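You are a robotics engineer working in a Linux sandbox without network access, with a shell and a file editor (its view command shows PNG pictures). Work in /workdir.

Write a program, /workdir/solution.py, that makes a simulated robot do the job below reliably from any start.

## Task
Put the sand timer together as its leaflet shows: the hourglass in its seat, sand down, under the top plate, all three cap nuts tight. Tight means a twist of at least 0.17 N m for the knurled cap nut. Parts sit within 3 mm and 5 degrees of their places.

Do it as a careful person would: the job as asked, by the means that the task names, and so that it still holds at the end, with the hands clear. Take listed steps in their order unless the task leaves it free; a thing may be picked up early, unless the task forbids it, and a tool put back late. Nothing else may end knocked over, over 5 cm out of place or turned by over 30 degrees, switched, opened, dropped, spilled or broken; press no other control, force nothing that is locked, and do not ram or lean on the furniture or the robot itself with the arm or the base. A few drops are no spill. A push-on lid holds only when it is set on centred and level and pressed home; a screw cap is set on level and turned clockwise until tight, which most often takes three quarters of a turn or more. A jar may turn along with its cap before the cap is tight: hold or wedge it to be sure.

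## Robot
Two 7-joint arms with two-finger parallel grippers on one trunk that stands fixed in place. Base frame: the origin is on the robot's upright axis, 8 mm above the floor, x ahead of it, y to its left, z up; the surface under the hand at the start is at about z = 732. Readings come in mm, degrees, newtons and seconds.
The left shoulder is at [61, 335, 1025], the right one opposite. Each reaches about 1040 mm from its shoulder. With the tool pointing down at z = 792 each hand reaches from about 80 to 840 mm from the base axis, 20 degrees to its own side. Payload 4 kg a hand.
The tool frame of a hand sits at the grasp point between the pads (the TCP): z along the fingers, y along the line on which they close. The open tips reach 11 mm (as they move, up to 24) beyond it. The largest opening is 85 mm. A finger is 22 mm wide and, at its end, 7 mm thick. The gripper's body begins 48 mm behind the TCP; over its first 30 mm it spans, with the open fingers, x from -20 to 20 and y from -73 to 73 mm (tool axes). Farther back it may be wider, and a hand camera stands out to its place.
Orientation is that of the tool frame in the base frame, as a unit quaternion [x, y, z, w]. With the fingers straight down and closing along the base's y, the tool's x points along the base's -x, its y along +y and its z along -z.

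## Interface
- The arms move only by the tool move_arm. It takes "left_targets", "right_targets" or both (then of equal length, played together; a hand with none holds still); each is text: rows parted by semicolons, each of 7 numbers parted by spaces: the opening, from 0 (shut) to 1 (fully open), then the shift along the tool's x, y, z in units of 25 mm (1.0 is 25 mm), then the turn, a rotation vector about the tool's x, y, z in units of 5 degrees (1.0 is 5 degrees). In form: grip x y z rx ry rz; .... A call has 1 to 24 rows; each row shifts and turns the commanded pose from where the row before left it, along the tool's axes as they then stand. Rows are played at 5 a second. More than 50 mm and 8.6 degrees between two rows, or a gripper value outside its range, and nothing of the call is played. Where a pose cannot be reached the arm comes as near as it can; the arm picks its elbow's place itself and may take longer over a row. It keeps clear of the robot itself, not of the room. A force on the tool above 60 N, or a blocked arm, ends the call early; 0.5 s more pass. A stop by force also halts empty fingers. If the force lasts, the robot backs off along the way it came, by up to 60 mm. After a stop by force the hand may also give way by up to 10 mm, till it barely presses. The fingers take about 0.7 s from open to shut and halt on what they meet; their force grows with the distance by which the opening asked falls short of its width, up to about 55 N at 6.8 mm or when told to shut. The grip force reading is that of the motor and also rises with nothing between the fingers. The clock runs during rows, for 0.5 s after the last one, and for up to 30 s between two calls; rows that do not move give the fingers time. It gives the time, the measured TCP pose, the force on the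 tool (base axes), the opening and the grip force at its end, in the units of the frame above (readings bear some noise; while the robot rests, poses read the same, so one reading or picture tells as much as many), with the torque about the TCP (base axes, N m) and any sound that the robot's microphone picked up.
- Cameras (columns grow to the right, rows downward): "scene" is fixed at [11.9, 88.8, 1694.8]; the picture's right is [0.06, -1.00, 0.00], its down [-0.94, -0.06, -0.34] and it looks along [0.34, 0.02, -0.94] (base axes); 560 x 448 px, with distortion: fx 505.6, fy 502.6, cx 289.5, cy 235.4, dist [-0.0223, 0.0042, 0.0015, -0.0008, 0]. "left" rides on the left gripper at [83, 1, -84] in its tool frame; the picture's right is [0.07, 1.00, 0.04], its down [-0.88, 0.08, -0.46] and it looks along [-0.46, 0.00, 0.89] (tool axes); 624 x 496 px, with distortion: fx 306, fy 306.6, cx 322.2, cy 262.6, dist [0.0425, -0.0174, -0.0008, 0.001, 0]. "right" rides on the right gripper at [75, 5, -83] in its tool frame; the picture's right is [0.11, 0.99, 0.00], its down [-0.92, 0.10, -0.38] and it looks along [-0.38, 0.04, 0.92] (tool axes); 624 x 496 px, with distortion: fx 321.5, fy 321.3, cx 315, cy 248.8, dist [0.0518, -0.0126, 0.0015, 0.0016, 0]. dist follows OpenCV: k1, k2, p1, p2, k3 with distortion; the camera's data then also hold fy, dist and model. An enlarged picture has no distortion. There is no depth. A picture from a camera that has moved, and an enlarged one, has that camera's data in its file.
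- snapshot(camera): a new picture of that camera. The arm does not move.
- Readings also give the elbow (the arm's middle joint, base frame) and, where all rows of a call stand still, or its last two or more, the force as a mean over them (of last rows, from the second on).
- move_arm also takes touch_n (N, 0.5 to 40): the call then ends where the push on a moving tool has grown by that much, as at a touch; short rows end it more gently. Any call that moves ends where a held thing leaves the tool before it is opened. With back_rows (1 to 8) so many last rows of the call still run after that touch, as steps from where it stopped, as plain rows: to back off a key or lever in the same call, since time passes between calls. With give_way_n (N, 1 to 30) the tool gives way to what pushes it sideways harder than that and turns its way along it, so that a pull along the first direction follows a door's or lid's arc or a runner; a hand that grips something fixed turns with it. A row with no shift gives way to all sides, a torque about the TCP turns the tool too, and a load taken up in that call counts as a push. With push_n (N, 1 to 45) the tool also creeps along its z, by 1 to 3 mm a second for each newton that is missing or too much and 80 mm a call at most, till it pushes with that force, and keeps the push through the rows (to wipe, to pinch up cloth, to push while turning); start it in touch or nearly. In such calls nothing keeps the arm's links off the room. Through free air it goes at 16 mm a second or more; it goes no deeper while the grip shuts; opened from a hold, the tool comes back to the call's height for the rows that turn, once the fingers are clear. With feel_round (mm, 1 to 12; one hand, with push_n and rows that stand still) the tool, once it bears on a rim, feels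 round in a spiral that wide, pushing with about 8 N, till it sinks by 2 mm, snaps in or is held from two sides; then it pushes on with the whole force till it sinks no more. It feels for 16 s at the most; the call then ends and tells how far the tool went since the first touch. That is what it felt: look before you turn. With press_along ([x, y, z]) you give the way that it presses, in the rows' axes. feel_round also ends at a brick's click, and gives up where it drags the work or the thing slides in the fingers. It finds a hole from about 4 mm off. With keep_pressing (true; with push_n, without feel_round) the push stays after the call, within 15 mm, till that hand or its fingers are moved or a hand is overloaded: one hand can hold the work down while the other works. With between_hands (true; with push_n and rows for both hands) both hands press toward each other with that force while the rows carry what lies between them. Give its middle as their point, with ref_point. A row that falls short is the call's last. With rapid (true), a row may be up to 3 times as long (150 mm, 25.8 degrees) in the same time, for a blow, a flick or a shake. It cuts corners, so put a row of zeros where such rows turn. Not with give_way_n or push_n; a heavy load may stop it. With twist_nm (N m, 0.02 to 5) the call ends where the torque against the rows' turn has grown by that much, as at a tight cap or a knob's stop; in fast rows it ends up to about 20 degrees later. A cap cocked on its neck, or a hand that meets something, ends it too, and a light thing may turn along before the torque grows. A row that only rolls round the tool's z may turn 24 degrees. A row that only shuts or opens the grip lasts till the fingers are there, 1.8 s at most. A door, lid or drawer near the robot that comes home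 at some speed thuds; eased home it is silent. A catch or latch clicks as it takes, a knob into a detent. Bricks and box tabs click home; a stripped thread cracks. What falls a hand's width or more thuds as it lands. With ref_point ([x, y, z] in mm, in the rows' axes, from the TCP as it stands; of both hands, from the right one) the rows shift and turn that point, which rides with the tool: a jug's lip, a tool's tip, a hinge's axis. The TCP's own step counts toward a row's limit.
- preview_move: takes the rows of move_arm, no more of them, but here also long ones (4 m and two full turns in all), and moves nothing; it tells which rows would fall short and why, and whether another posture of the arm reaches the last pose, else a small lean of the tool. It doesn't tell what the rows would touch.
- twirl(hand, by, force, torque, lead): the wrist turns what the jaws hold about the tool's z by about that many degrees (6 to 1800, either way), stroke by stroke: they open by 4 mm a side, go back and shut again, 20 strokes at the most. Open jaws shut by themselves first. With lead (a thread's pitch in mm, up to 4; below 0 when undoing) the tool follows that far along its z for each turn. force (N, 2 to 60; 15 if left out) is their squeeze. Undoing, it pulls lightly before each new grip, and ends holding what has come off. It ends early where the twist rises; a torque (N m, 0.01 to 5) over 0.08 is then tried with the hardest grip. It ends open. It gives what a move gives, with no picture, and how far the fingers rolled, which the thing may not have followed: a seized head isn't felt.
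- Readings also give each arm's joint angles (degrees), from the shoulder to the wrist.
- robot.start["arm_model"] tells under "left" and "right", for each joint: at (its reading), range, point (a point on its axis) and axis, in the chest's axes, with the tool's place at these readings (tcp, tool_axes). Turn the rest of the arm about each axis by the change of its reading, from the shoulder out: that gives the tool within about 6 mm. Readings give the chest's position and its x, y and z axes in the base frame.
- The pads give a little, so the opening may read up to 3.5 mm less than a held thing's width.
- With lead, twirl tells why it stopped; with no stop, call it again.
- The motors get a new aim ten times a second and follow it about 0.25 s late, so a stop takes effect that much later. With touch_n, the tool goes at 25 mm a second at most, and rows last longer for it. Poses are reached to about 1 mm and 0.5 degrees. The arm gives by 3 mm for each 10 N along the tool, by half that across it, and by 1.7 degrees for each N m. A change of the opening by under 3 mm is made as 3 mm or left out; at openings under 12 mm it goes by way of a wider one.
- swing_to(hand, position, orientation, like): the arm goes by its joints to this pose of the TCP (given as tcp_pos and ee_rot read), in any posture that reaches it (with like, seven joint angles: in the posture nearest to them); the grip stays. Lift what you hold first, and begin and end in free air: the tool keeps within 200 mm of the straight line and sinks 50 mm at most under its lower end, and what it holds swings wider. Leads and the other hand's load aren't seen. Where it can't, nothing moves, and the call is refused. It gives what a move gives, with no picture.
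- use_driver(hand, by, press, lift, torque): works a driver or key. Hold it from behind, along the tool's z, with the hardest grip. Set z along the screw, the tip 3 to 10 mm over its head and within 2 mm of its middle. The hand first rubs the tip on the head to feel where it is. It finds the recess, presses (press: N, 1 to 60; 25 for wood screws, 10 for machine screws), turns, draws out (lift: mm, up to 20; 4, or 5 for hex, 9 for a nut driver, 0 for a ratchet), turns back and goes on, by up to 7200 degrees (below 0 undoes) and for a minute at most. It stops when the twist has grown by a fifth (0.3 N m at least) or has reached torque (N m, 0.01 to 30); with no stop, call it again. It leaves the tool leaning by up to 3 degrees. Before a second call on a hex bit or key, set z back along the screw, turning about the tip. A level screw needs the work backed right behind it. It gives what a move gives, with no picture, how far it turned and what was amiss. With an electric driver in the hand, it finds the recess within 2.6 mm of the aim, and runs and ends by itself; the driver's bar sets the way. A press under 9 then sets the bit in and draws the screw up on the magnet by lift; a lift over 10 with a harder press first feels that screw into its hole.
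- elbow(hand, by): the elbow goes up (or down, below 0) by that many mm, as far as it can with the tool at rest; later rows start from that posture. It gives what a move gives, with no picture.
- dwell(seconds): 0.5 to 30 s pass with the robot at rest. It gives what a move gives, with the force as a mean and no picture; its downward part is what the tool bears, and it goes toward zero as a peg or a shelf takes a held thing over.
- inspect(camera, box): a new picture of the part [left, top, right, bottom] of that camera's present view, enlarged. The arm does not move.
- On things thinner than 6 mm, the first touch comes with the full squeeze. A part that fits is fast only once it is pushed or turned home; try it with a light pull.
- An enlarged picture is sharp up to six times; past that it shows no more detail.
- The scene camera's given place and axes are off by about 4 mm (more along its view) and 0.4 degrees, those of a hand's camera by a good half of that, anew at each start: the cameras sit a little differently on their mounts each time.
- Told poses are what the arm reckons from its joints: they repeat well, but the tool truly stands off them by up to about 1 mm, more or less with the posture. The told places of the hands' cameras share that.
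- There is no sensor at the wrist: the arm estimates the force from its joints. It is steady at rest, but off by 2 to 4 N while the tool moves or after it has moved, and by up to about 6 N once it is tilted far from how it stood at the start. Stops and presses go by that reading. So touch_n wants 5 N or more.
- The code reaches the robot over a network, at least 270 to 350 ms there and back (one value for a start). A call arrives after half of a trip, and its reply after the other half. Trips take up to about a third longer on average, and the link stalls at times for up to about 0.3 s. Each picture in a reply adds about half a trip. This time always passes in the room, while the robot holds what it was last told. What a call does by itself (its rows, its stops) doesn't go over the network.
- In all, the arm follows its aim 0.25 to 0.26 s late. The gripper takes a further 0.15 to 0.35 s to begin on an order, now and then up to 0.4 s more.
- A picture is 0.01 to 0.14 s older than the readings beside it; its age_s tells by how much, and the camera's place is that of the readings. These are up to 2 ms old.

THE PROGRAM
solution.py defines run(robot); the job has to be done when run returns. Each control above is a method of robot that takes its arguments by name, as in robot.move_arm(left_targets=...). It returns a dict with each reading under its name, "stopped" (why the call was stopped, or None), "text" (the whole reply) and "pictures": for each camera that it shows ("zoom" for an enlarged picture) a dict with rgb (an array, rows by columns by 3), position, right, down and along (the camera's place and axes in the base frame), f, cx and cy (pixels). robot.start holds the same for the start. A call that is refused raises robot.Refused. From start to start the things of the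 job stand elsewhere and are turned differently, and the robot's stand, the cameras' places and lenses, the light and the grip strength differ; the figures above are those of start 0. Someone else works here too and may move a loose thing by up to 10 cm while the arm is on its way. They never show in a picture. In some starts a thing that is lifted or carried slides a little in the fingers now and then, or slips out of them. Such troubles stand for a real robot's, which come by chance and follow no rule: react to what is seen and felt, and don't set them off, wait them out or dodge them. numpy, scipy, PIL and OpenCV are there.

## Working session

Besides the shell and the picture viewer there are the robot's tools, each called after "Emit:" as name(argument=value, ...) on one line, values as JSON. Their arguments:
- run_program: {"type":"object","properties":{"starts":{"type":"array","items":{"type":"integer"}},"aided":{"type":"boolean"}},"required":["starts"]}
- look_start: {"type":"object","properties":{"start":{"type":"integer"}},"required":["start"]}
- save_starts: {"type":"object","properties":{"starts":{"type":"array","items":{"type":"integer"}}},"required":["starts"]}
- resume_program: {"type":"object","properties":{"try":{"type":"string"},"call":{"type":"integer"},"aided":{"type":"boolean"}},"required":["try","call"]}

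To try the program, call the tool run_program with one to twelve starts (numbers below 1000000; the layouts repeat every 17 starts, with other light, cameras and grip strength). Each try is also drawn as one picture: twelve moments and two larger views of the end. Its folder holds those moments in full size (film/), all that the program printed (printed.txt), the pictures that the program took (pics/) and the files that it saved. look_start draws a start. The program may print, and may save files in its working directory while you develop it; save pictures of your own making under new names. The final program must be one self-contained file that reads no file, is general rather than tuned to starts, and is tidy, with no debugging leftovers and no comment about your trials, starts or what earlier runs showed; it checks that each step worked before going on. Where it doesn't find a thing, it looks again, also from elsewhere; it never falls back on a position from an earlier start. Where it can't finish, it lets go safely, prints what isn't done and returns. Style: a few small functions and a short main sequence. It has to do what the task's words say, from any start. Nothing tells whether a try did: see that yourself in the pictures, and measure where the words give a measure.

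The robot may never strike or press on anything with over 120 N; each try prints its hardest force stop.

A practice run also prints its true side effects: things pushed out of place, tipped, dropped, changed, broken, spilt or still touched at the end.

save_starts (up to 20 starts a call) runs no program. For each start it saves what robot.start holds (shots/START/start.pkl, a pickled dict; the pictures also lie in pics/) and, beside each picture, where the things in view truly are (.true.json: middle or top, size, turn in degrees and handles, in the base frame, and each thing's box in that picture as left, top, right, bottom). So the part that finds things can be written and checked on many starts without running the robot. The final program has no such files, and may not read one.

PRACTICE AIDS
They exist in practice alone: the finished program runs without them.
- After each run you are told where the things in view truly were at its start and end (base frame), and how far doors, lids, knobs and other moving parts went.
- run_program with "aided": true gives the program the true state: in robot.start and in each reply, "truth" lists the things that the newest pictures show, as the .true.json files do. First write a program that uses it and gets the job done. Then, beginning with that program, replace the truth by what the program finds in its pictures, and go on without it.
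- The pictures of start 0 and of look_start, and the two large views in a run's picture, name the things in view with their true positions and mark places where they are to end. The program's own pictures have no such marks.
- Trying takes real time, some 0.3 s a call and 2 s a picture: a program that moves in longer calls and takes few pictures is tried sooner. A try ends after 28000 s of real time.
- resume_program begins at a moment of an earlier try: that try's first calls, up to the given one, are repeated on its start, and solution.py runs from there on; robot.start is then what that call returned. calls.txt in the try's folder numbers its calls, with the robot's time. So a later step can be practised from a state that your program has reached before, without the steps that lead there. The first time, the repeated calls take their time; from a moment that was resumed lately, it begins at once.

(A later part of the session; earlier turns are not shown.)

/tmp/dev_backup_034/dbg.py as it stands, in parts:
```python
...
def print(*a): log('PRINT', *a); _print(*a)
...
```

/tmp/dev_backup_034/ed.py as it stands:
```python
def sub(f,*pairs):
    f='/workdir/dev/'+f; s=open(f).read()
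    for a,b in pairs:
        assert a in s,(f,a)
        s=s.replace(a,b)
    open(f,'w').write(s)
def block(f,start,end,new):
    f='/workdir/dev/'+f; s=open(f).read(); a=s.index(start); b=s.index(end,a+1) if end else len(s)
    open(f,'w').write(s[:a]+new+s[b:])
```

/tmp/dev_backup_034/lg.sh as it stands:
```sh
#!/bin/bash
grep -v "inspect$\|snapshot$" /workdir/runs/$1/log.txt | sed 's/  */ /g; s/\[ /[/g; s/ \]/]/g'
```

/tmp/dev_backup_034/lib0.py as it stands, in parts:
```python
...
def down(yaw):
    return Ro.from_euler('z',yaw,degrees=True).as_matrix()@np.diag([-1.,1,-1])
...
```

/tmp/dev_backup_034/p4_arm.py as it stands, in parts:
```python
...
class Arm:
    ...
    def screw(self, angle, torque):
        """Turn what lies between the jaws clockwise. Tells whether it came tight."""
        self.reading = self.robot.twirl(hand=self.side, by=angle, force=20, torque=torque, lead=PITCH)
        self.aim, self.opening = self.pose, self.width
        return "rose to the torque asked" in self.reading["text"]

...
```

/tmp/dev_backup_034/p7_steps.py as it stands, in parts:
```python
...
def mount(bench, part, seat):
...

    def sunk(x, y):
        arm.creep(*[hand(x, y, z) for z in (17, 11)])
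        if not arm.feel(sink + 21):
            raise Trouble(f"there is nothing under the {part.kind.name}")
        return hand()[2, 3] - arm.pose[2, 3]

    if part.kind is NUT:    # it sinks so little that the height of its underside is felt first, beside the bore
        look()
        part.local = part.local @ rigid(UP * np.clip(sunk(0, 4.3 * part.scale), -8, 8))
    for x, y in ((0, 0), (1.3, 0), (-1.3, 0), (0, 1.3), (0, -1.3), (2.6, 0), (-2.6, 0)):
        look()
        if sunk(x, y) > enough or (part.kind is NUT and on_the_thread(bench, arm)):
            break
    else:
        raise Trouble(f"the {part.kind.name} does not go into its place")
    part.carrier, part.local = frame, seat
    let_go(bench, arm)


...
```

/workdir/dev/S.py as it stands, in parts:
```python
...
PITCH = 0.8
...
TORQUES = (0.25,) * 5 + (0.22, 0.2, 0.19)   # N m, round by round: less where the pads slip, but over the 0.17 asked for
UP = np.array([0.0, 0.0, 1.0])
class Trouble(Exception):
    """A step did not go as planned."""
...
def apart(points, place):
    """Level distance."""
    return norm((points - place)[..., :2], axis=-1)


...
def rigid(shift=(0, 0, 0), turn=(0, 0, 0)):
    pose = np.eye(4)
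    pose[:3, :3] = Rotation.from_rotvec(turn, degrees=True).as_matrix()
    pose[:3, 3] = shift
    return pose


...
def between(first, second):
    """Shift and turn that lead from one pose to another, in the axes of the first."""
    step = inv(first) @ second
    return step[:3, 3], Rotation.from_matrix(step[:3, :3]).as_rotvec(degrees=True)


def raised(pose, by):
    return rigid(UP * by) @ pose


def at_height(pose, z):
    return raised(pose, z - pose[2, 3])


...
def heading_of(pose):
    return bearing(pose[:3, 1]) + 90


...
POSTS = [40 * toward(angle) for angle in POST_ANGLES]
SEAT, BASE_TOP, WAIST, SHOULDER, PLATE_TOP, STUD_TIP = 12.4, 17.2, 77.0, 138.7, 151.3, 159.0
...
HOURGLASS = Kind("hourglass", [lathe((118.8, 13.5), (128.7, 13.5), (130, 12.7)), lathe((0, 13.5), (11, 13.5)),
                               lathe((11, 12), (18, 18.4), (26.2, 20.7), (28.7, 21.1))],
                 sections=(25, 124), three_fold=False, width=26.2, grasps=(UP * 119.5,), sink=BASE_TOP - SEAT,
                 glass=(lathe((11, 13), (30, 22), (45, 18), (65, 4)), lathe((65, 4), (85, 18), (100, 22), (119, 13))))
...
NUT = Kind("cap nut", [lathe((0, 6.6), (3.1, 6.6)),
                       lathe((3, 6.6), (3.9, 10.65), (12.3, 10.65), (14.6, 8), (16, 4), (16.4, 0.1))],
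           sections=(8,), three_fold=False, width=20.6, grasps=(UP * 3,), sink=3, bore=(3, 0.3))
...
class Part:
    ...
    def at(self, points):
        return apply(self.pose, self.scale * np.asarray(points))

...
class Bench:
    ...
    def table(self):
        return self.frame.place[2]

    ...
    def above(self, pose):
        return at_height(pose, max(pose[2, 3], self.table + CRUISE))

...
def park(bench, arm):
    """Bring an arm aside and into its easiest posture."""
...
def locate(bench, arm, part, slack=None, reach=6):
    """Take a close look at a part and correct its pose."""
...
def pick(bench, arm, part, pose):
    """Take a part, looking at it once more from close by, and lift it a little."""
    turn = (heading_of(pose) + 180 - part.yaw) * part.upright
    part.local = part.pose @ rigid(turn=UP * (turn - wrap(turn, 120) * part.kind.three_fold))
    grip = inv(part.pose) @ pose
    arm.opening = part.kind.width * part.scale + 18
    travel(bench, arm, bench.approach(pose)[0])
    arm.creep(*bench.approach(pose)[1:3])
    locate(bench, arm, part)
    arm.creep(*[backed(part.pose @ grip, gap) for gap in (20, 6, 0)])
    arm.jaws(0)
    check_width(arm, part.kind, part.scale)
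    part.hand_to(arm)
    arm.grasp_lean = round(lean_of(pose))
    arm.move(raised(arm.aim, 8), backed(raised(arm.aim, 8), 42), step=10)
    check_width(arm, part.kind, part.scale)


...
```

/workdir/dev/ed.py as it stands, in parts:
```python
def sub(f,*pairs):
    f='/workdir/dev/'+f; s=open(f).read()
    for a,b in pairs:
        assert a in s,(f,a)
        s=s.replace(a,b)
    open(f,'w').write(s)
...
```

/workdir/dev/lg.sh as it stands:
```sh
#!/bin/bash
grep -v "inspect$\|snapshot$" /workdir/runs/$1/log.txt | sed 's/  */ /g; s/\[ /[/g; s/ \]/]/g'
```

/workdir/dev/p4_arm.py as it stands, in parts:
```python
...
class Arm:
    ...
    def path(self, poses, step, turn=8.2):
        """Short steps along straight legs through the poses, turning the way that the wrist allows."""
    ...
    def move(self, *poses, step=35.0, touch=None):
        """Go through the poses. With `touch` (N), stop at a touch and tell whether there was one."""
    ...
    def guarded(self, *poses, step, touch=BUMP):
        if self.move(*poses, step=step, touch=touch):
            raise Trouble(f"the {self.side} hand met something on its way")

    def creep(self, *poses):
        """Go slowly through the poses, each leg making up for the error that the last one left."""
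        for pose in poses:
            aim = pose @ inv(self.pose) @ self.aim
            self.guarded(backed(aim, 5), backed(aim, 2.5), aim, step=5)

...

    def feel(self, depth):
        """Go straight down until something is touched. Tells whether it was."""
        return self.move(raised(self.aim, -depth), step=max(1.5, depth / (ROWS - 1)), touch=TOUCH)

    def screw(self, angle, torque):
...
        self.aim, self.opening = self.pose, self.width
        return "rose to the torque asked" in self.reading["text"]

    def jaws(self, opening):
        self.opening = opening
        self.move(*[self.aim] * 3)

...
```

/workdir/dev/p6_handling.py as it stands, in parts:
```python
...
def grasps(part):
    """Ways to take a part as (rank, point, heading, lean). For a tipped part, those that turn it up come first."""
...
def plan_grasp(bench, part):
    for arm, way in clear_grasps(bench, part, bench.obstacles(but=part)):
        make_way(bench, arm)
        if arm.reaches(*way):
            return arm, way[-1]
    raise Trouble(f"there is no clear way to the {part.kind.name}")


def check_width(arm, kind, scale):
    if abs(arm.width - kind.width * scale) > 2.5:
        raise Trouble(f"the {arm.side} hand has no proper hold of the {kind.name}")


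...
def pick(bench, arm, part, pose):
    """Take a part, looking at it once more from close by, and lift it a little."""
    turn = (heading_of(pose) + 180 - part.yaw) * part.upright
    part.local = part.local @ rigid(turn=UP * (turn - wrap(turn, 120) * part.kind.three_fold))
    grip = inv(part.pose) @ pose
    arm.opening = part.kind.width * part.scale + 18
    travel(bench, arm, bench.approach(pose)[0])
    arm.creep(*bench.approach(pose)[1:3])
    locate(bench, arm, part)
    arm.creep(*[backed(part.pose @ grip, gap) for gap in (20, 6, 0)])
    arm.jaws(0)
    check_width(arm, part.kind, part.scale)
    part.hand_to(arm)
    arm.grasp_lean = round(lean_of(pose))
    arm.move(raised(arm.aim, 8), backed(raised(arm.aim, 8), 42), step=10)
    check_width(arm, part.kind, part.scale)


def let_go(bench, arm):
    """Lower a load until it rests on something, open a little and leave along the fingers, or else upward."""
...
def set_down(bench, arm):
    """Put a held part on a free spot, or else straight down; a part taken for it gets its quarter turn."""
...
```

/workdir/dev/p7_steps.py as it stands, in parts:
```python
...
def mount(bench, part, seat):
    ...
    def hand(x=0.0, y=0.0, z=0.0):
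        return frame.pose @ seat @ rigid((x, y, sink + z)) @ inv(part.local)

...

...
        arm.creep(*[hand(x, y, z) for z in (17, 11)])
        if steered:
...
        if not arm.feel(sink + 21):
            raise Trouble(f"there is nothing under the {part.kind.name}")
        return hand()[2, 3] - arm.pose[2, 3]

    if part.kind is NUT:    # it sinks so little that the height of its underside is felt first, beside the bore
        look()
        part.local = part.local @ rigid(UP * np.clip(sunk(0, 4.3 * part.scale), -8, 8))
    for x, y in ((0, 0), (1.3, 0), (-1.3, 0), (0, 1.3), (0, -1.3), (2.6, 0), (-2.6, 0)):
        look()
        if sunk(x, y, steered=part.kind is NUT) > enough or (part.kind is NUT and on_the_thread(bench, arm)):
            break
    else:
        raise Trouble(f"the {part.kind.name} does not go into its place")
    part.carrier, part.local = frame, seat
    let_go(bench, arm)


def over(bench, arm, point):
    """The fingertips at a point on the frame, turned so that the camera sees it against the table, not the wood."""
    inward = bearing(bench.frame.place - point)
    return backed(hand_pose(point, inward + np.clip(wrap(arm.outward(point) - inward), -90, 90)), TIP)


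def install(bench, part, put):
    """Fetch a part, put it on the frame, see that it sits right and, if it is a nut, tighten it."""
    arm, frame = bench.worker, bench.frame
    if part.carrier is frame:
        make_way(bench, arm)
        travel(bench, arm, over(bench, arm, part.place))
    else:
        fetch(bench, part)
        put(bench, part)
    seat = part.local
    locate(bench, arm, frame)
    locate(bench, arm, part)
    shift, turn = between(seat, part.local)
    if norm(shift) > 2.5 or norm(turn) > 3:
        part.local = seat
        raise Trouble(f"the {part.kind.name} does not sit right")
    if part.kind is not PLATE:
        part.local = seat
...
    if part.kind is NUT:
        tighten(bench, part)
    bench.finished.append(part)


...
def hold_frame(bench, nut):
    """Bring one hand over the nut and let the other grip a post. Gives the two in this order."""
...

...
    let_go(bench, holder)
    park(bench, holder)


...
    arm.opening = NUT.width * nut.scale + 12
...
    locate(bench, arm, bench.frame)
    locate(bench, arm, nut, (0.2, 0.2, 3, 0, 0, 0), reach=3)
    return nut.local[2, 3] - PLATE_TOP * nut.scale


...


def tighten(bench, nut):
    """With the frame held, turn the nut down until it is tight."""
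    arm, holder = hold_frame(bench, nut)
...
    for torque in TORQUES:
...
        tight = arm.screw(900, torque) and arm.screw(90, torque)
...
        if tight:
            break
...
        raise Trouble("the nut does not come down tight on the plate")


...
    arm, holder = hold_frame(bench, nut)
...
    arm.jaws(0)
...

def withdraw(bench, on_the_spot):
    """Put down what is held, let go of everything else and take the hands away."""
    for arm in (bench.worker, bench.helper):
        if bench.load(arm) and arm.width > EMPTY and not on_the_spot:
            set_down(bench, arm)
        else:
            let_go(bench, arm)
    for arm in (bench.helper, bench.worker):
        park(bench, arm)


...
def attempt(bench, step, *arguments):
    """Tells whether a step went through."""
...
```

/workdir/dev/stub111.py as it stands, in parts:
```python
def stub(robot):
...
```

```bash
cd /workdir && mkdir -p /tmp/bak037 && cp dev/p[0-9]*.py /tmp/bak037/ && cat > /tmp/e1.py <<'EOF'
import sys; sys.path.insert(0,'/workdir/dev')
from ed import *
sub('p4_arm.py',
('''    def feel(self, depth):''',
'''    def steer_down(self, pose):
        """Go down to a pose in short moves, each making up for some of the drift to the side."""
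        for _ in range(round((self.pose - pose)[2, 3] / 1.5)):
            self.move(rigid((*0.3 * (pose - self.pose)[:2, 3], -1.5)) @ self.aim)

    def feel(self, depth):'''),
('''        """Turn what lies between the jaws clockwise. Tells whether it came tight."""
        self.reading = self.robot.twirl(hand=self.side, by=angle, force=20, torque=torque, lead=PITCH)
''','''        """Turn what lies between the jaws clockwise, or back if the angle is below 0. Tells whether it came tight."""
        lead = PITCH if angle > 0 else -PITCH
        self.reading = self.robot.twirl(hand=self.side, by=angle, force=20, torque=torque, lead=lead)
'''))
sub('p7_steps.py',
('''    def sunk(x, y):
        arm.creep(*[hand(x, y, z) for z in (17, 11)])
''','''    def sunk(x, y, steered=False):
        arm.creep(*[hand(x, y, z) for z in (17, 11)])
        if steered:
            arm.steer_down(hand(x, y, -0.5))
'''),
('''        if sunk(x, y) > enough or''','''        if sunk(x, y, steered=part.kind is NUT) > enough or'''),
('''        part.local = seat
    if part.kind is NUT:
''','''        part.local = seat
    if part.kind is not HOURGLASS and plate_is_propped(bench):
        uncover_hourglass(bench, part)
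        raise Trouble("the top plate did not lie on the posts and was taken off again")
    if part.kind is NUT:
'''))
block('p7_steps.py','def tighten(','def withdraw(','''def release_frame(bench, holder):
    let_go(bench, holder)
    park(bench, holder)


def gap_under(bench, arm, nut):
    """Look at a nut on its stud from close above. Tells how far it still has to go down."""
    lookout = raised(over(bench, arm, nut.at(NUT.grasps[0])), 30)
    arm.opening = NUT.width * nut.scale + 12
    arm.move(at_height(arm.aim, lookout[2, 3]), lookout, step=10)
    locate(bench, arm, bench.frame)
    locate(bench, arm, nut, (0.2, 0.2, 3, 0, 0, 0), reach=3)
    return nut.local[2, 3] - PLATE_TOP * nut.scale


def come_onto(bench, arm, nut):
    arm.creep(*[raised(over(bench, arm, nut.at(NUT.grasps[0])), height) for height in (18, 6, 0)])


def tighten(bench, nut):
    """With the frame held, turn the nut down until it is tight."""
    arm, holder = hold_frame(bench, nut)
    gap_under(bench, arm, nut)
    for torque in TORQUES:
        come_onto(bench, arm, nut)
        tight = arm.screw(900, torque) and arm.screw(90, torque)
        gap = gap_under(bench, arm, nut)
        if tight:
            break
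    release_frame(bench, holder)
    if not tight or gap > 3:
        raise Trouble("the nut does not come down tight on the plate")


def unscrew(bench, nut):
    """With the frame held, take a nut off its stud; then put it on the table."""
    arm, holder = hold_frame(bench, nut)
    gap_under(bench, arm, nut)
    come_onto(bench, arm, nut)
    arm.screw(-1080, TORQUES[0])
    arm.jaws(0)
    check_width(arm, NUT, nut.scale)
    grip = rigid(between(arm.pose, nut.pose)[0], (0, 180, 0))
    arm.guarded(raised(arm.aim, 30), step=2)
    nut.carrier, nut.local, arm.grasp_lean = arm, grip, 0
    release_frame(bench, holder)
    set_down(bench, arm)


def plate_is_propped(bench):
    """Until a nut is tight, the hourglass can leave its seat and hold the top plate up off the posts."""
    if any(part.kind is NUT for part in bench.finished):
        return False
    plate, seat = bench.plate, bench.plate.local
    locate(bench, bench.worker, plate, (1, 1, 4, 4, 4, 2))
    lift, plate.local = (plate.local - seat)[2, 3], seat
    return lift > 2.2


def uncover_hourglass(bench, topmost):
    """Put the top plate back on the table, and before it the loose nut that may be on it."""
    if topmost.kind is NUT:
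        unscrew(bench, topmost)
    del bench.finished[1:]
    arm, pose = plan_grasp(bench, bench.plate)
    pick(bench, arm, bench.plate, pose)
    bench.finished.clear()
    set_down(bench, arm)


''')
sub('p6_handling.py',
('''    part.local = part.pose @ rigid(turn=UP * (turn''','''    part.local = part.local @ rigid(turn=UP * (turn'''))
EOF
python3 /tmp/e1.py
cat > dev/t26.py <<'EOF'

def _run(robot):
    bench, arm, nut = stub(robot); f = bench.frame
    arm.opening = arm.width
    post = min(POSTS, key=lambda post: apart(f.at(post), arm.pose[:3, 3]))
    place = f.scale * (post + UP * (STUD_TIP - NUT.sink))
    nut.carrier, nut.local = f, rigid(place, UP * (heading_of(over(bench, arm, f.at(post))) + 180 - f.yaw))
    locate(bench, arm, f)
    for _ in range(4):
        assembled = attempt(bench, assemble)
        hands_clear = any(attempt(bench, withdraw, retry > 2) for retry in range(7))
        if assembled or not hands_clear: break
    print([p.kind.name for p in bench.finished])
EOF
dev/build.sh dev/stub111.py dev/dbg.py dev/t26.py; sed -n 170,185p runs/037_start111/calls.txt | cut -c1-150
```

```text
1356 solution.py
170 366.1 s move_arm
171 367.7 s move_arm
172 368.1 s inspect
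173 368.7 s inspect
174 370.3 s move_arm
175 371.8 s move_arm
176 375.4 s move_arm
177 377.3 s move_arm
178 377.6 s preview_move
179 380.1 s move_arm
180 380.5 s inspect
181 381.2 s inspect
182 382.7 s move_arm
183 383.1 s inspect
184 383.8 s preview_move
185 388.7 s move_arm
```

Emit:
resume_program(try="037_start111", call=179)

```text
start 111: the program ran to its end; ended at 750 s after 191 calls; force stops 0; side effects: none; picture: runs/043_start111/film.png
truly, at the start (base frame, mm): sand timer frame middle [530.0, -42.0, 826.0], turned 66.0 degrees; hourglass middle [392.0, -64.0, 811.0], turned -117.0 degrees; three-armed top plate middle [487.0, 122.0, 750.0], turned -42.0 degrees; knurled cap nut middle [308.0, 70.0, 752.0], turned 132.0 degrees; knurled cap nut middle [330.0, -211.0, 752.0], turned -93.0 degrees; knurled cap nut middle [397.0, -172.0, 752.0], turned 167.0 degrees; demo reel box middle [352.0, 207.0, 751.0], turned 5.0 degrees; yellow video plug middle [474.0, -410.0, 750.0], turned -110.0 degrees; leaflet middle [728.0, -69.0, 877.0], turned -83.0 degrees; business card box middle [466.0, 295.0, 752.0], turned -16.0 degrees; yellow video lead middle [373.0, -466.0, 747.0]; red mailer right inner wall middle [524.0, 408.0, 745.0], turned to 0.0 degrees (shut 90.0, open 0.0); red mailer right front ear middle [405.0, 421.0, 745.0], turned to -0.0 degrees (shut 90.0, open 0.0); yellow video plug middle [497.0, -563.0, 750.0], turned -121.0 degrees; red mailer right wall top middle [504.0, 436.0, 745.0], turned to 0.0 degrees (shut 90.0, open 0.0)
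truly, at the end (base frame, mm): sand timer frame middle [533.0, -40.0, 826.0], turned 67.0 degrees; hourglass middle [481.0, -87.0, 775.0], turned -43.0 degrees; three-armed top plate middle [412.0, -150.0, 750.0], turned -3.0 degrees; knurled cap nut middle [385.0, 29.0, 752.0], turned 135.0 degrees; knurled cap nut middle [330.0, -211.0, 752.0], turned -93.0 degrees; knurled cap nut middle [473.0, -198.0, 752.0], turned 150.0 degrees; yellow video lead middle [373.0, -466.0, 747.0]; red mailer front wall middle [332.0, 521.0, 745.0], turned to 0.0 degrees (shut 90.0, open 0.0); red mailer middle [406.0, 573.0, 745.0], turned -54.0 degrees; white sound lead middle [377.0, -606.0, 746.0]; red mailer right front ear middle [405.0, 421.0, 745.0], turned to -0.0 degrees (shut 90.0, open 0.0); white sound plug middle [447.0, -627.0, 750.0], turned -149.0 degrees; yellow video plug middle [497.0, -563.0, 750.0], turned -121.0 degrees; red mailer right outer wall middle [483.0, 465.0, 745.0], turned to -0.0 degrees (shut 90.0, open 0.0); yellow video plug middle [474.0, -410.0, 750.0], turned -110.0 degrees; red mailer right wall top middle [504.0, 436.0, 745.0], turned to 0.0 degrees (shut 90.0, open 0.0)
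truly, parts that move: red mailer right inner wall turns from 90 (shut) to 0 (open) degrees: 0 at the start, 0 to 0 on the way, 0 at the end; red mailer right front ear turns from 90 (shut) to 0 (open) degrees: -0 at the start, -0 to -0 on the way, -0 at the end; red mailer right wall top turns from 90 (shut) to 0 (open) degrees: 0 at the start, 0 to 0 on the way, 0 at the end; red mailer front wall turns from 90 (shut) to 0 (open) degrees: 0 at the start, 0 to 0 on the way, 0 at the end; red mailer right outer wall turns from 90 (shut) to 0 (open) degrees: -0 at the start, -0 to -0 on the way, -0 at the end; red mailer back wall turns from 90 (shut) to 0 (open) degrees: -0 at the start, -0 to -0 on the way, -0 at the end; red mailer left front ear turns from 90 (shut) to 0 (open) degrees: -0 at the start, -0 to -0 on the way, -0 at the end; red mailer left outer wall turns from 90 (shut) to 0 (open) degrees: -0 at the start, -0 to -0 on the way, -0 at the end
Trouble: the top plate did not lie on the posts and was taken off again.
Trouble: the hourglass is not where it was expected.
Trouble: the hourglass is not where it was expected.
Trouble: the hourglass is not where it was expected.
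[]
```

```bash
cd /workdir && dev/lg.sh 043_start111 | grep -n "plate_is\|unscrew\|uncover\|FIT\|PRINT\|EXAM" | grep -v "preview_move\|park" | cut -c1-260 | head -80
```

```text
1: FIT frame 1 q0.79 d [1. 2.5 0.] [0. 0. -1.9] at [533.2 -41.9 743.9] -85.9 s1.031
18: FIT frame 8 q0.88 d [-1.5 -0.7 0.] [0. 0. -2.2] at [534.2 -41.4 743.9] 33.8 s1.031
19: FIT cap nut 8 q1.00 d [1.1 -0.7 0.] [0. 0. 0.6] at [331.1 -210.7 743.9] 0.6 s1.031
20: FIT cap nut 8 q1.00 d [0.7 -0.2 0.] [0. 0. 0.2] at [385.7 29.8 743.9] 0.2 s1.031
21: FIT cap nut 8 q0.77 d [3.1 -1. 0.] [0. 0. -0.1] at [478.1 -411. 743.9] -0.1 s1.031
22: FIT cap nut 8 q0.71 d [8.4 -4.8 0.] [0. 0. 0.] at [468.4 -407.3 743.9] 0.0 s1.031
23: FIT cap nut 8 q0.68 d [0. 3.5 1.6] [-2.9 0. -0.] at [476.7 -417.5 754.9] -104.0 s1.031
25: FIT frame 1 q0.78 d [0.2 -1.2 0.] [0. 0. 0.8] at [533. -41.7 743.9] -85.4 s1.031
26: FIT cap nut 1 q0.97 d [0.9 0.2 0.] [0. 0. 0.3] at [41.8 -0.8 160.8] -153.2 s1.031
27: FIT top plate 1 q1.00 d [0. 0.2 4.] [1.1 3.1 -0.6] at [0. 0.2 147.] -85.9 s1.031
28:30 _run>assemble>uncover_hourglass>unscrew>hold_frame>travel r t434 [536.3, -82.2, 989.4] h27.5 l-0.2 F [-0.3, 0.0, -0.5] w 84.8 0.1 q7 -18.3 ez 1350.1
29: FIT frame 1 q0.78 d [0.1 0.1 0.] [0. 0. -0.2] at [533.1 -41.8 743.9] -85.6 s1.031
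31:33 _run>assemble>uncover_hourglass>unscrew>hold_frame l t440 [404.1, -13.8, 989.0] h-5.4 l65.2 F [0.3, 2.6, -0.9] w 25.7 0.0 q7 -149.5 ez 1380.1
32: FIT frame 1 q0.78 d [0. 0. 0.] [0. 0. 0.] at [533.1 -41.8 743.9] -85.5 s1.031
33:35 _run>assemble>uncover_hourglass>unscrew>hold_frame>creep>guarded l t447 [405.8, -16.8, 871.6] h-5.9 l64.6 F [1.4, 2.6, -0.2] w 25.7 0.0 q7 -167.8 ez 1281.9
34:36 _run>assemble>uncover_hourglass>unscrew>hold_frame>creep>guarded l t449 [410.4, -17.2, 864.3] h-5.8 l64.6 F [0.7, 2.9, -0.5] w 25.7 0.0 q7 -168.2 ez 1276.0
36:37 _run>assemble>uncover_hourglass>unscrew>hold_frame>creep>guarded l t452 [448.4, -19.9, 845.4] h-5.7 l65.1 F [0.2, 2.5, -1.2] w 25.7 0.0 q7 -167.3 ez 1259.1
38:38 _run>assemble>uncover_hourglass>unscrew>hold_frame>creep>guarded l t454 [483.5, -22.2, 828.8] h-5.8 l65.1 F [0.7, 3.3, -0.3] w 25.7 0.0 q7 -165.5 ez 1245.1
40:39 _run>assemble>uncover_hourglass>unscrew>hold_frame>jaws l t456 [483.4, -22.3, 829.2] h-5.4 l65.2 F [0.4, 2.9, 0.0] w 9.5 53.7 q7 -165.4 ez 1245.1
41:40 _run>assemble>uncover_hourglass>unscrew>gap_under r t459 [536.8, -82.9, 962.4] h27.7 l-0.2 F [-0.5, -1.3, -0.5] w 33.2 0.0 q7 -19.6 ez 1343.1
42: FIT frame 1 q0.75 d [-0.5 -0.3 0.] [0. 0. 0.1] at [532.8 -41.4 743.9] -85.4 s1.031
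43: FIT cap nut 1 q0.99 d [0. 0. 2.3] [0. 0. 0.] at [41.3 0. 163.1] -153.5 s1.031
44:43 _run>assemble>uncover_hourglass>unscrew>come_onto>creep>guarded r t462 [536.0, -82.4, 951.4] h27.7 l-0.2 F [-0.3, -2.0, 0.4] w 33.2 0.1 q7 -20.1 ez 1341.0
46:44 _run>assemble>uncover_hourglass>unscrew>come_onto>creep>guarded r t463 [536.0, -82.5, 939.5] h28.2 l0.6 F [0.0, -1.7, 0.8] w 33.2 0.0 q7 -20.3 ez 1339.9
48:45 _run>assemble>uncover_hourglass>unscrew>come_onto>creep>guarded r t465 [536.0, -82.4, 933.5] h27.7 l-0.2 F [0.4, -2.0, -0.4] w 33.2 0.0 q7 -20.6 ez 1337.2
50:46 _run>assemble>uncover_hourglass>unscrew>screw r t477 [536.2, -82.3, 934.0] h33.9 l-0.1 F [0.3, -2.2, -0.4] w 32.0 0.1 q7 -14.7 ez 1335.9 fingers rolled: -2.0 strokes: 2 stopped: the twist at the wrist rose to the torque asked for
51:47 _run>assemble>uncover_hourglass>unscrew>jaws r t479 [536.1, -82.2, 934.0] h33.9 l-0.1 F [-0.1, -1.8, -0.4] w 21.2 54.2 q7 -14.7 ez 1335.9
52:48 _run>assemble>uncover_hourglass>unscrew>guarded r t484 [536.2, -82.0, 964.4] h33.9 l0.0 F [0.8, -2.2, -1.6] w 21.2 53.9 q7 -13.4 ez 1343.9
53:49 _run>assemble>uncover_hourglass>unscrew>release_frame>let_go>jaws l t485 [483.4, -22.4, 829.2] h-5.5 l65.2 F [0.9, 2.5, -0.3] w 20.4 0.0 q7 -165.4 ez 1245.1
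55:51 _run>assemble>uncover_hourglass>unscrew>release_frame>let_go l t489 [411.1, -15.5, 863.2] h-5.5 l65.2 F [0.5, 2.8, -1.0] w 20.4 0.0 q7 -169.1 ez 1271.9
61:57 _run>assemble>uncover_hourglass>unscrew>set_down>travel>guarded r t509 [470.1, -199.7, 809.2] h18.4 l0.1 F [0.2, 1.0, -0.9] w 21.2 53.2 q7 -29.8 ez 1346.9
62:58 _run>assemble>uncover_hourglass>unscrew>set_down>creep>guarded r t511 [470.0, -199.2, 790.9] h17.9 l0.1 F [-0.8, -1.4, 0.3] w 21.2 53.9 q7 -30.8 ez 1337.7
64:59 _run>assemble>uncover_hourglass>unscrew>set_down>let_go>feel r t515 [470.8, -199.0, 773.0] h17.9 l0.1 F [-1.2, -2.7, -0.6] w 21.2 53.6 q7 -31.9 ez 1329.0 stopped in row 15 (right hand): TOUCH 
66:60 _run>assemble>uncover_hourglass>unscrew>set_down>let_go>jaws r t517 [470.9, -199.0, 773.0] h17.9 l0.1 F [-1.1, -2.9, -0.8] w 32.0 0.0 q7 -31.9 ez 1329.0
68:62 _run>assemble>uncover_hourglass>unscrew>set_down>let_go r t520 [470.8, -200.0, 853.1] h17.8 l0.2 F [-2.2, -1.4, -0.8] w 32.0 0.0 q7 -25.4 ez 1367.1
70:64 _run>assemble>uncover_hourglass>pick>travel r t523 [495.2, -23.1, 988.0] h-25.5 l0.1 F [0.4, -1.3, -0.9] w 38.1 0.1 q7 -74.3 ez 1363.9
71:65 _run>assemble>uncover_hourglass>pick>creep>guarded r t525 [495.7, -23.6, 993.4] h-25.3 l0.1 F [0.1, -0.6, -0.2] w 38.1 0.1 q7 -73.7 ez 1366.1
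73:66 _run>assemble>uncover_hourglass>pick>creep>guarded r t528 [495.4, -23.4, 952.7] h-25.2 l0.0 F [-0.9, -0.3, -0.7] w 38.1 0.1 q7 -74.5 ez 1358.8
75: FIT top plate 1 q0.73 d [1. -1.3 0.] [0. 0. 2.7] at [-1.6 -0.3 143.] 157.3 s1.031
76:68 _run>assemble>uncover_hourglass>pick>creep>guarded r t531 [494.3, -24.2, 933.0] h-23.0 l-0.5 F [-0.3, -0.8, -0.8] w 38.1 0.2 q7 -72.8 ez 1352.9
78:69 _run>assemble>uncover_hourglass>pick>creep>guarded r t532 [494.3, -23.7, 918.9] h-23.0 l0.0 F [-0.4, 0.2, -1.0] w 38.1 0.1 q7 -73.5 ez 1350.1
80:70 _run>assemble>uncover_hourglass>pick>creep>guarded r t534 [494.9, -24.7, 913.1] h-22.5 l-0.1 F [-1.3, -0.5, -1.4] w 38.1 0.0 q7 -73.0 ez 1349.9
82:71 _run>assemble>uncover_hourglass>pick>jaws r t536 [494.9, -24.6, 913.3] h-22.5 l0.1 F [-1.1, -0.4, -1.4] w 20.1 53.9 q7 -73.0 ez 1349.9
83:72 _run>assemble>uncover_hourglass>pick r t538 [494.9, -24.0, 963.8] h-22.4 l-0.1 F [-0.3, -0.4, -0.8] w 20.1 54.2 q7 -71.9 ez 1360.9
85:74 _run>assemble>uncover_hourglass>set_down>travel>guarded r t551 [388.1, -159.7, 809.4] h20.4 l-0.3 F [-0.9, -1.0, 0.5] w 20.1 53.5 q7 -40.7 ez 1368.0
86:75 _run>assemble>uncover_hourglass>set_down>travel>guarded r t553 [373.2, -178.7, 809.7] h26.8 l-0.2 F [-0.5, 1.2, 0.2] w 20.1 53.6 q7 -35.4 ez 1374.1
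87:76 _run>assemble>uncover_hourglass>set_down>creep>guarded r t554 [373.8, -178.9, 790.3] h26.7 l0.4 F [-1.4, 1.1, -0.5] w 20.1 53.4 q7 -38.4 ez 1366.1
89:77 _run>assemble>uncover_hourglass>set_down>let_go>feel r t558 [373.7, -177.8, 770.6] h26.7 l0.5 F [-0.5, -0.8, 0.0] w 20.1 53.5 q7 -41.2 ez 1357.1 stopped in row 14 (right hand): TOUCH 
91:78 _run>assemble>uncover_hourglass>set_down>let_go>jaws r t560 [373.8, -177.8, 770.6] h26.7 l0.5 F [-0.5, -0.9, -0.1] w 31.6 0.0 q7 -41.1 ez 1357.1
93:80 _run>assemble>uncover_hourglass>set_down>let_go r t564 [373.7, -179.2, 851.2] h26.7 l0.3 F [-0.9, -1.2, -2.5] w 31.6 0.0 q7 -29.0 ez 1393.9
94:PRINT Trouble: the top plate did not lie on the posts and was taken off again.
117: FIT frame 8 q0.94 d [1.3 -0.7 0.] [0. 0. 1.1] at [533.9 -39.8 743.9] 37.1 s1.031
118: FIT top plate 8 q0.96 d [-0.5 -0.1 0.] [0. 0. 2.4] at [412.5 -158. 743.9] 86.4 s1.031
119: FIT cap nut 8 q1.00 d [1.2 -0.7 0.] [0. 0. 0.4] at [331.2 -210.7 743.9] 0.4 s1.031
120: FIT cap nut 8 q1.00 d [0.8 -0. 0.] [0. 0. 0.1] at [385.8 30. 743.9] 0.1 s1.031
121: FIT cap nut 8 q1.00 d [-0.4 -0.5 0.] [0. 0. 0.3] at [474.6 -198. 743.9] 0.3 s1.031
123: FIT frame 1 q0.88 d [0.1 -0.9 0.] [0. 0. 0.4] at [533. -40. 743.9] -82.6 s1.031
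124: FIT hourglass 1 q0.04 d [1.1 -1.2 0.] [0. 0. 0.2] at [1.1 -1.2 12.8] -82.4 s1.031
125:PRINT Trouble: the hourglass is not where it was expected.
148: FIT frame 8 q0.95 d [1.2 -0.5 0.] [0. 0. 1.2] at [533.8 -39.7 743.9] 37.2 s1.031
149: FIT top plate 8 q0.95 d [-0.6 0.3 0.] [0. 0. 2.4] at [412.2 -158. 743.9] 86.4 s1.031
150: FIT cap nut 8 q1.00 d [0.4 -0.2 0.] [0. 0. 0.2] at [385.4 29.8 743.9] 0.2 s1.031
151: FIT cap nut 8 q1.00 d [0.9 -0.7 0.] [0. 0. 0.7] at [330.9 -210.7 743.9] 0.7 s1.031
152: FIT cap nut 8 q1.00 d [1.7 -0.6 0.] [0. 0. 0.4] at [474.2 -198.1 743.9] 0.4 s1.031
154: FIT frame 1 q0.88 d [0.2 -0.7 0.] [0. 0. 0.1] at [533.1 -40. 743.9] -82.6 s1.031
155: FIT hourglass 1 q0.03 d [0.4 -2.1 0.] [0. 0. -0.2] at [0.4 -2.1 12.8] -82.8 s1.031
156:PRINT Trouble: the hourglass is not where it was expected.
179: FIT frame 8 q0.95 d [1.3 -0.5 0.] [0. 0. 1.1] at [533.9 -39.6 743.9] 37.1 s1.031
180: FIT top plate 8 q0.96 d [-0.4 0.2 0.] [0. 0. 2.3] at [412.3 -157.9 743.9] 86.3 s1.031
181: FIT cap nut 8 q1.00 d [0.6 -0.2 0.] [0. 0. 0.2] at [385.6 29.8 743.9] 0.2 s1.031
182: FIT cap nut 8 q1.00 d [1. -0.7 0.] [0. 0. 0.5] at [331. -210.7 743.9] 0.5 s1.031
183: FIT cap nut 8 q1.00 d [1.6 -0.7 0.] [0. 0. 0.5] at [474.1 -198.2 743.9] 0.5 s1.031
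185: FIT frame 1 q0.88 d [0.3 -0.6 0.] [0. 0. 0.3] at [533.3 -40. 743.9] -82.6 s1.031
186: FIT hourglass 1 q0.03 d [-1.6 -0.4 0.] [0. 0. 0.5] at [-1.6 -0.4 12.8] -82.0 s1.031
187:PRINT Trouble: the hourglass is not where it was expected.
198:PRINT []
```

View /workdir/runs/043_start111/film.png

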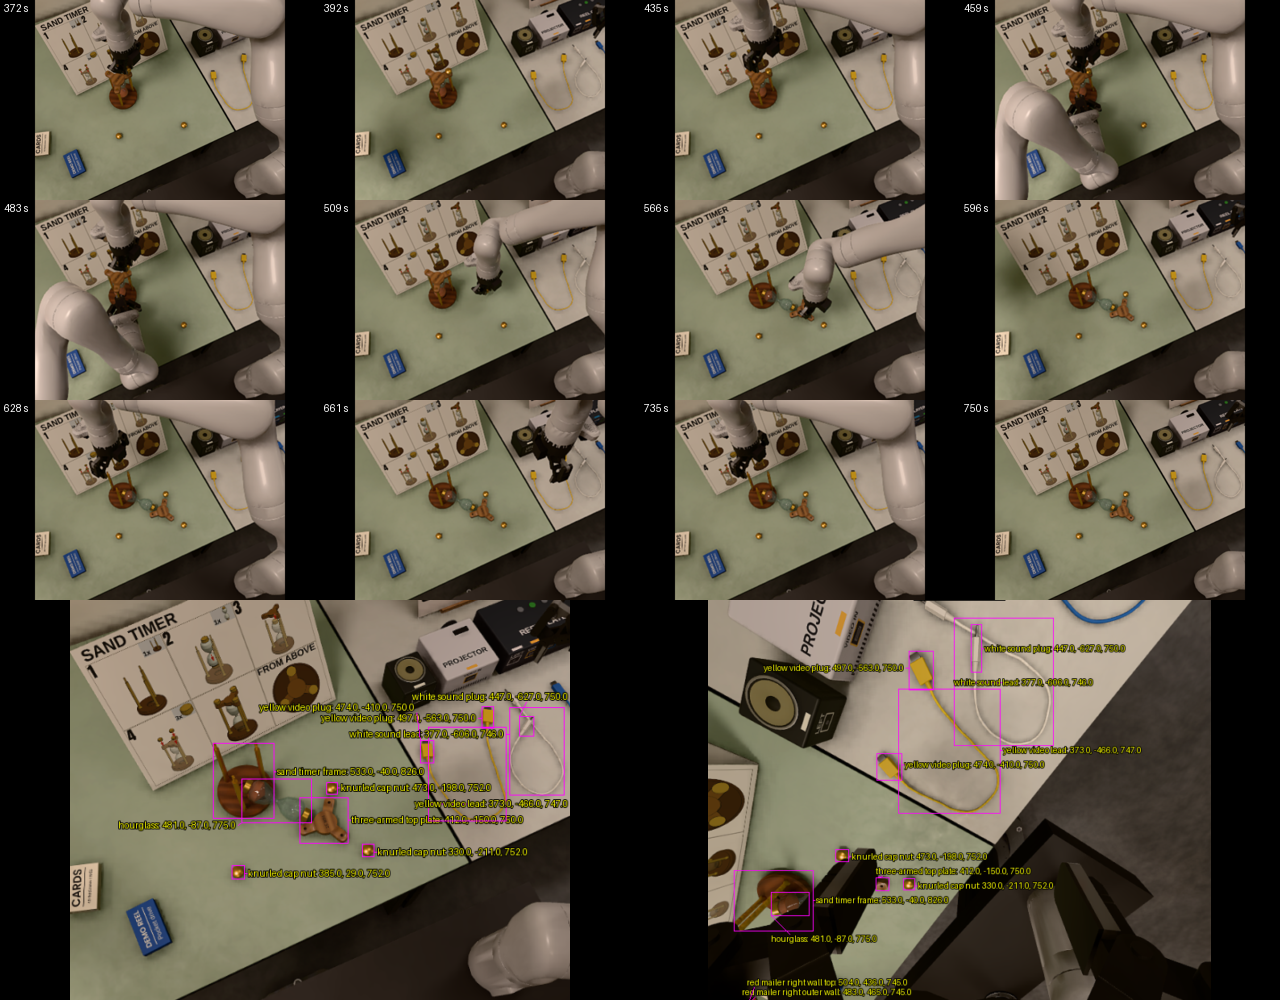

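```bash
cd /workdir && for r in 038 039 040 041; do echo == $r; cut -c1-220 runs/${r}_start111/printed.txt | head -24; done; cat dev/catch.py; cat dev/kick.py; cat dev/ramp.py
```

```text
== 038
t: 375.4
left_tcp_pos: [380.2, 519.2, 1079.9]
left_ee_rot: [0.866, 0.5, 0.0, -0.001]
left_wrist_force: [0.0, 0.0, -0.6]
left_ft_torque: [0.03, -0.03, 0.03]
left_gripper_width: 85.2
left_grip_force: 0.0
left_joint angles: [-26.0, 8.4, 5.5, 91.1, -0.7, 80.6, -28.4]
left_elbow: [113.1, 362.1, 1441.1]
right_tcp_pos: [536.2, -81.6, 932.5]
right_ee_rot: [0.97, 0.243, 0.003, 0.004]
right_wrist_force: [-0.3, 0.1, 0.6]
right_ft_torque: [-0.28, 0.07, 0.04]
right_gripper_width: 21.2
right_grip_force: 53.9
right_joint angles: [8.5, 40.9, -35.8, 76.2, 24.6, 70.3, -17.7]
right_elbow: [331.0, -296.0, 1344.9]
right joints allow a turn about the tool's z of: [220.0, -220.0]
chest position: [0.1, -0.1, 1024.9]
chest axes: [[1.0, 0.0, 0.0], [0.0, 1.0, 0.0], [0.0, 0.0, 1.0]]
stopped in row 14 (right hand): the force on the tool changed by as much as was asked; the commanded pose now lies on the row's line, 
{'name': 'sand timer frame', 'centre': [533.0, -42.0, 826.0], 'tilt': 0, 'foot_top_z': [744.0, 908.0]}
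{'name': 'hourglass', 'centre': [534.0, -39.0, 829.0], 'tilt': 4, 'foot_top_z': [760.0, 897.0]}
{'name': 'three-armed top plate', 'centre': [540.0, -37.0, 897.0], 'tilt': 4, 'foot_top_z': [887.0, 908.0]}
== 039
[536.3, -81.3, 946.3] [-0.8, -1.1, -0.4] [0.1, 0.08] [('frame', [530, -41, 826], 0, 744), ('glass', [531, -41, 824], 0, 757), ('plate', [537, -36, 893], 0, 886), ('p nut', [536, -82, 928], 0, 919)]
[536.7, -80.8, 938.0] [0.8, -0.6, -0.2] [-0.03, 0.27] [('frame', [530, -41, 826], 0, 744), ('glass', [531, -41, 824], 0, 757), ('plate', [537, -36, 893], 0, 886), ('p nut', [536, -81, 919], 0, 911)]
[536.5, -80.8, 936.7] [0.5, -0.6, 0.3] [-0.02, 0.22] [('frame', [530, -41, 826], 0, 744), ('glass', [531, -41, 824], 0, 757), ('plate', [537, -36, 893], 0, 886), ('p nut', [537, -81, 918], 0, 910)]
[536.3, -80.7, 936.3] [-0.1, -0.4, 0.2] [-0.06, 0.19] [('frame', [530, -41, 826], 0, 744), ('glass', [531, -41, 824], 0, 757), ('plate', [537, -36, 893], 0, 886), ('p nut', [536, -81, 918], 0, 909)]
[536.1, -80.6, 934.8] [0.0, -0.3, 0.0] [-0.06, 0.17] [('frame', [530, -41, 826], 0, 744), ('glass', [531, -41, 824], 0, 757), ('plate', [537, -36, 893], 0, 886), ('p nut', [536, -81, 916], 0, 908)]
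[535.9, -81.5, 932.7] [-1.1, -1.4, -1.4] [-0.17, 0.02] [('frame', [533, -41, 826], 0, 744), ('glass', [533, -42, 824], 0, 757), ('plate', [541, -37, 893], 0, 886), ('p nut', [536, -82, 914], 0, 906)]
[536.3, -81.3, 932.9] [-1.1, -2.0, -0.6] [0.07, 0.02] [('frame', [533, -42, 826], 0, 744), ('glass', [533, -42, 824], 0, 757), ('plate', [541, -37, 893], 0, 886), ('p nut', [536, -82, 914], 0, 906)]
[536.4, -81.8, 932.2] [-2.0, -2.5, 0.7] [0.03, -0.1] [('frame', [533, -42, 826], 0, 744), ('glass', [533, -42, 824], 0, 757), ('plate', [541, -37, 893], 0, 886), ('p nut', [536, -82, 914], 0, 905)]
[536.2, -81.0, 932.5] [-1.3, -3.5, 2.2] [0.0, -0.14] [('frame', [533, -41, 826], 0, 744), ('glass', [533, -42, 824], 0, 757), ('plate', [541, -36, 893], 0, 886), ('p nut', [536, -81, 914], 0, 905)]
[536.2, -81.6, 932.2] [-2.3, -3.9, 3.7] [0.06, -0.14] [('frame', [533, -42, 826], 0, 744), ('glass', [533, -42, 824], 0, 757), ('plate', [541, -37, 893], 0, 886), ('p nut', [536, -82, 914], 0, 905)]
== 040
0 err 0.2 z 932.2 frame [0. 0. 0.] glass yaw 0.0 z 824.0 | after [-26. -15.   0.] 0
0 err 0.6 z 934.4 frame [0. 0. 0.] glass yaw 0.0 z 824.0 | after [ -6. -13.   0.] 0
0 err 1.0 z 934.2 frame [0. 0. 0.] glass yaw 0.0 z 824.0 | after [0. 0. 0.] 0
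0 err 0.9 z 934.2 frame [0. 0. 0.] glass yaw 0.0 z 824.0 | after [0. 0. 0.] 0
0 err 0.7 z 934.3 frame [0. 0. 0.] glass yaw 0.0 z 824.0 | after [0. 0. 0.] 0
0 err 0.6 z 932.3 frame [0. 0. 0.] glass yaw 0.0 z 824.0 | after [0. 0. 0.] 0
0.8 err 0.9 z 932.5 frame [0. 0. 0.] glass yaw 0.0 z 824.0 | after [0. 0. 0.] 0
0.8 err 0.8 z 932.5 frame [0. 0. 0.] glass yaw 0.0 z 824.0 | after [0. 0. 0.] 0
0.8 err 1.2 z 932.4 frame [0. 0. 0.] glass yaw 0.0 z 824.0 | after [0. 0. 0.] 0
0.8 err 1.0 z 932.5 frame [0. 0. 0.] glass yaw 0.0 z 824.0 | after [0. 0. 0.] 0
1.4 err 1.4 z 931.1 frame [0. 0. 0.] glass yaw 0.0 z 824.0 | after [0. 0. 0.] 0
1.4 err 1.4 z 931.0 frame [0. 0. 0.] glass yaw 0.0 z 824.0 | after [0. 0. 0.] 0
1.4 err 1.3 z 930.9 frame [0. 0. 0.] glass yaw 0.0 z 824.0 | after [0. 0. 0.] 0
1.4 err 1.9 z 926.8 frame [0. 0. 0.] glass yaw 0.0 z 824.0 | after [0. 0. 0.] 0
1.4 err 1.6 z 926.6 frame [0. 0. 0.] glass yaw 0.0 z 824.0 | after [0. 0. 0.] 0
1.4 err 1.3 z 927.1 frame [0. 0. 0.] glass yaw 0.0 z 824.0 | after [0. 0. 0.] 0
2 err 2.1 z 926.7 frame [0. 0. 0.] glass yaw 0.0 z 824.0 | after [0. 0. 0.] 0
2 err 1.9 z 925.3 frame [1. 0. 0.] glass yaw 0.0 z 824.0 | after [-1.  0.  0.] 0
2 err 2.2 z 925.4 frame [1. 0. 0.] glass yaw 0.0 z 824.0 | after [0. 0. 0.] 0
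2 err 1.7 z 925.2 frame [0. 0. 0.] glass yaw 0.0 z 824.0 | after [0. 0. 0.] 0
== 041
1 0 err 0.5 z 932.7 [-0.6, -0.3, -4.4] fr [0. 0. 0.] gyaw 4.0 z 824.0 
1 0.8 err 0.7 z 932.5 [1.7, -1.0, 0.4] fr [0. 0. 0.] gyaw 4.0 z 824.0 
1 1.3 err 2.2 z 934.4 [-0.6, -2.5, -0.5] fr [1. 0. 0.] gyaw 0.0 z 824.0 
1 1.3 err 0.7 z 934.6 [-1.3, -2.2, -1.1] fr [0. 0. 0.] gyaw 0.0 z 824.0 
1 1.3 err 1.2 z 937.3 [-0.8, -2.0, 1.5] fr [ 0. -1.  0.] gyaw 0.0 z 824.0 
1 1.3 err 1.0 z 937.3 [-0.7, -2.0, 1.1] fr [0. 0. 0.] gyaw 0.0 z 824.0 
1 1.3 err 1.6 z 937.3 [-0.4, -1.3, 0.5] fr [0. 0. 0.] gyaw 0.0 z 824.0 
1 1.3 err 0.8 z 937.3 [-2.3, -1.8, 1.4] fr [0. 0. 0.] gyaw 0.0 z 824.0 
1 1.3 err 1.3 z 937.8 [-0.7, -1.4, 1.3] fr [0. 0. 0.] gyaw 0.0 z 824.0 
1 1.3 err 1.1 z 937.8 [-1.7, -0.8, 1.2] fr [0. 0. 0.] gyaw 0.0 z 824.0 
1 1.3 err 1.8 z 937.7 [-0.3, -1.0, 0.9] fr [0. 0. 0.] gyaw 0.0 z 824.0 
1 1.3 err 1.1 z 937.7 [0.0, -0.1, 1.3] fr [0. 0. 0.] gyaw 0.0 z 824.0 
0 0 err 0.3 z 937.7 [1.1, -0.5, 0.1] fr [0. 0. 0.] gyaw 0.0 z 824.0 
0 0.8 err 1.3 z 937.7 [-1.8, -1.5, 0.8] fr [0. 0. 0.] gyaw 0.0 z 824.0 
0 1.3 err 2.1 z 937.6 [-0.2, -0.6, 0.8] fr [0. 0. 0.] gyaw 0.0 z 824.0 
0 1.3 err 0.9 z 937.8 [-0.8, -1.0, 0.8] fr [0. 0. 0.] gyaw 0.0 z 824.0 
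0 1.3 err 1.0 z 939.6 [-1.0, -1.2, 0.3] fr [0. 0. 0.] gyaw 0.0 z 824.0 
0 1.3 err 1.2 z 939.9 [-0.3, -2.0, -0.3] fr [0. 0. 0.] gyaw 0.0 z 824.0 
0 1.3 err 1.3 z 942.2 [-1.2, -1.9, 0.3] fr [0. 0. 0.] gyaw 0.0 z 824.0 
0 1.3 err 0.9 z 942.2 [-0.8, -1.7, -0.5] fr [0. 0. 0.] gyaw 0.0 z 824.0 
0 1.3 err 1.1 z 942.1 [-1.5, -0.8, 0.1] fr [0. 0. 0.] gyaw 0.0 z 824.0 
Traceback (most recent call last):

# ==== experiment: never trust the sinking of a nut, and skip the tightening
def tighten(bench, nut): pass
ATTEMPTS = 4


def run(robot):
    bench, arm, nut = stub(robot); f = bench.frame; holder = bench.helper
    def truth():
        return {t['name'][-5:]: t for t in robot.snapshot(camera='right').get('truth', [])}
    base = arm.pose.copy(); base[:2, 3] = (535.0, -81.6)
    locate(bench, arm, f); s0 = f.at(POSTS[0])
    holder.opening = 26; way = plan_hold(bench, holder, nut); holder.move(way[0]); holder.creep(*way[1:]); holder.jaws(0)
    rng = np.random.default_rng(1)
    for off, held in [(o, h) for h in (1, 0) for o in (0, .8, 1.3, 1.3, 1.3, 1.3, 1.3, 1.3, 1.3, 1.3, 1.3, 1.3)]:
        if not held: holder.jaws(22)
        locate(bench, arm, f); ref = rigid(f.at(POSTS[0]) - s0) @ base; goal = rigid(off * toward(rng.uniform(0, 360))) @ ref
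        T0 = truth(); arm.move(raised(goal, 4), goal, step=5); arm.feel(24); at = arm.pose.copy(); F = arm.read('wrist_force'); T1 = truth()
        if not held: holder.jaws(0)
        arm.move(arm.aim @ rigid(turn=(0, 0, -45)), step=5)
        stuck = arm.move(raised(arm.aim, 10), step=1.5, touch=10)
        print(held, off, 'err %.1f z %.1f' % (apart(at[:3, 3], ref[:3, 3]), at[2, 3]), F, 'fr', np.subtract(T1['frame']['centre'], T0['frame']['centre']),
              'gyaw', T1['glass']['yaw'] - T0['glass']['yaw'], 'z', T1['glass']['centre'][2], 'stuck' if stuck else '')
        if stuck or T1['glass']['centre'][2] > 826: return
        arm.move(raised(ref, 6), step=5)
def run(robot):
    side = 'right'
    def show(tag, r):
        tr = robot.snapshot(camera=side)['truth']; p = r[side + '_tcp_pos']
        nut = min((t for t in tr if 'nut' in t['name']), key=lambda t: abs(t['centre'][0] - p[0]) + abs(t['centre'][1] - p[1]))
        fr = [t for t in tr if 'frame' in t['name']][0]
        print(tag, r[side + '_joint angles'][6], r[side + '_ft_torque'][2], r[side + '_wrist_force'], 'nut', nut['yaw'], 'frame', fr['yaw'])
    show('open', robot.move_arm(**{side + '_targets': '0.39 0 0 0 0 0 0'}))
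    show('shut', robot.move_arm(**{side + '_targets': '0 0 0 0 0 0 0; 0 0 0 0 0 0 0; 0 0 0 0 0 0 0'}))
    for i in range(22):
        show(i, robot.move_arm(**{side + '_targets': '0 0 0 0 0 0 0.2; 0 0 0 0 0 0 0.2; 0 0 0 0 0 0 0.2'}))
```

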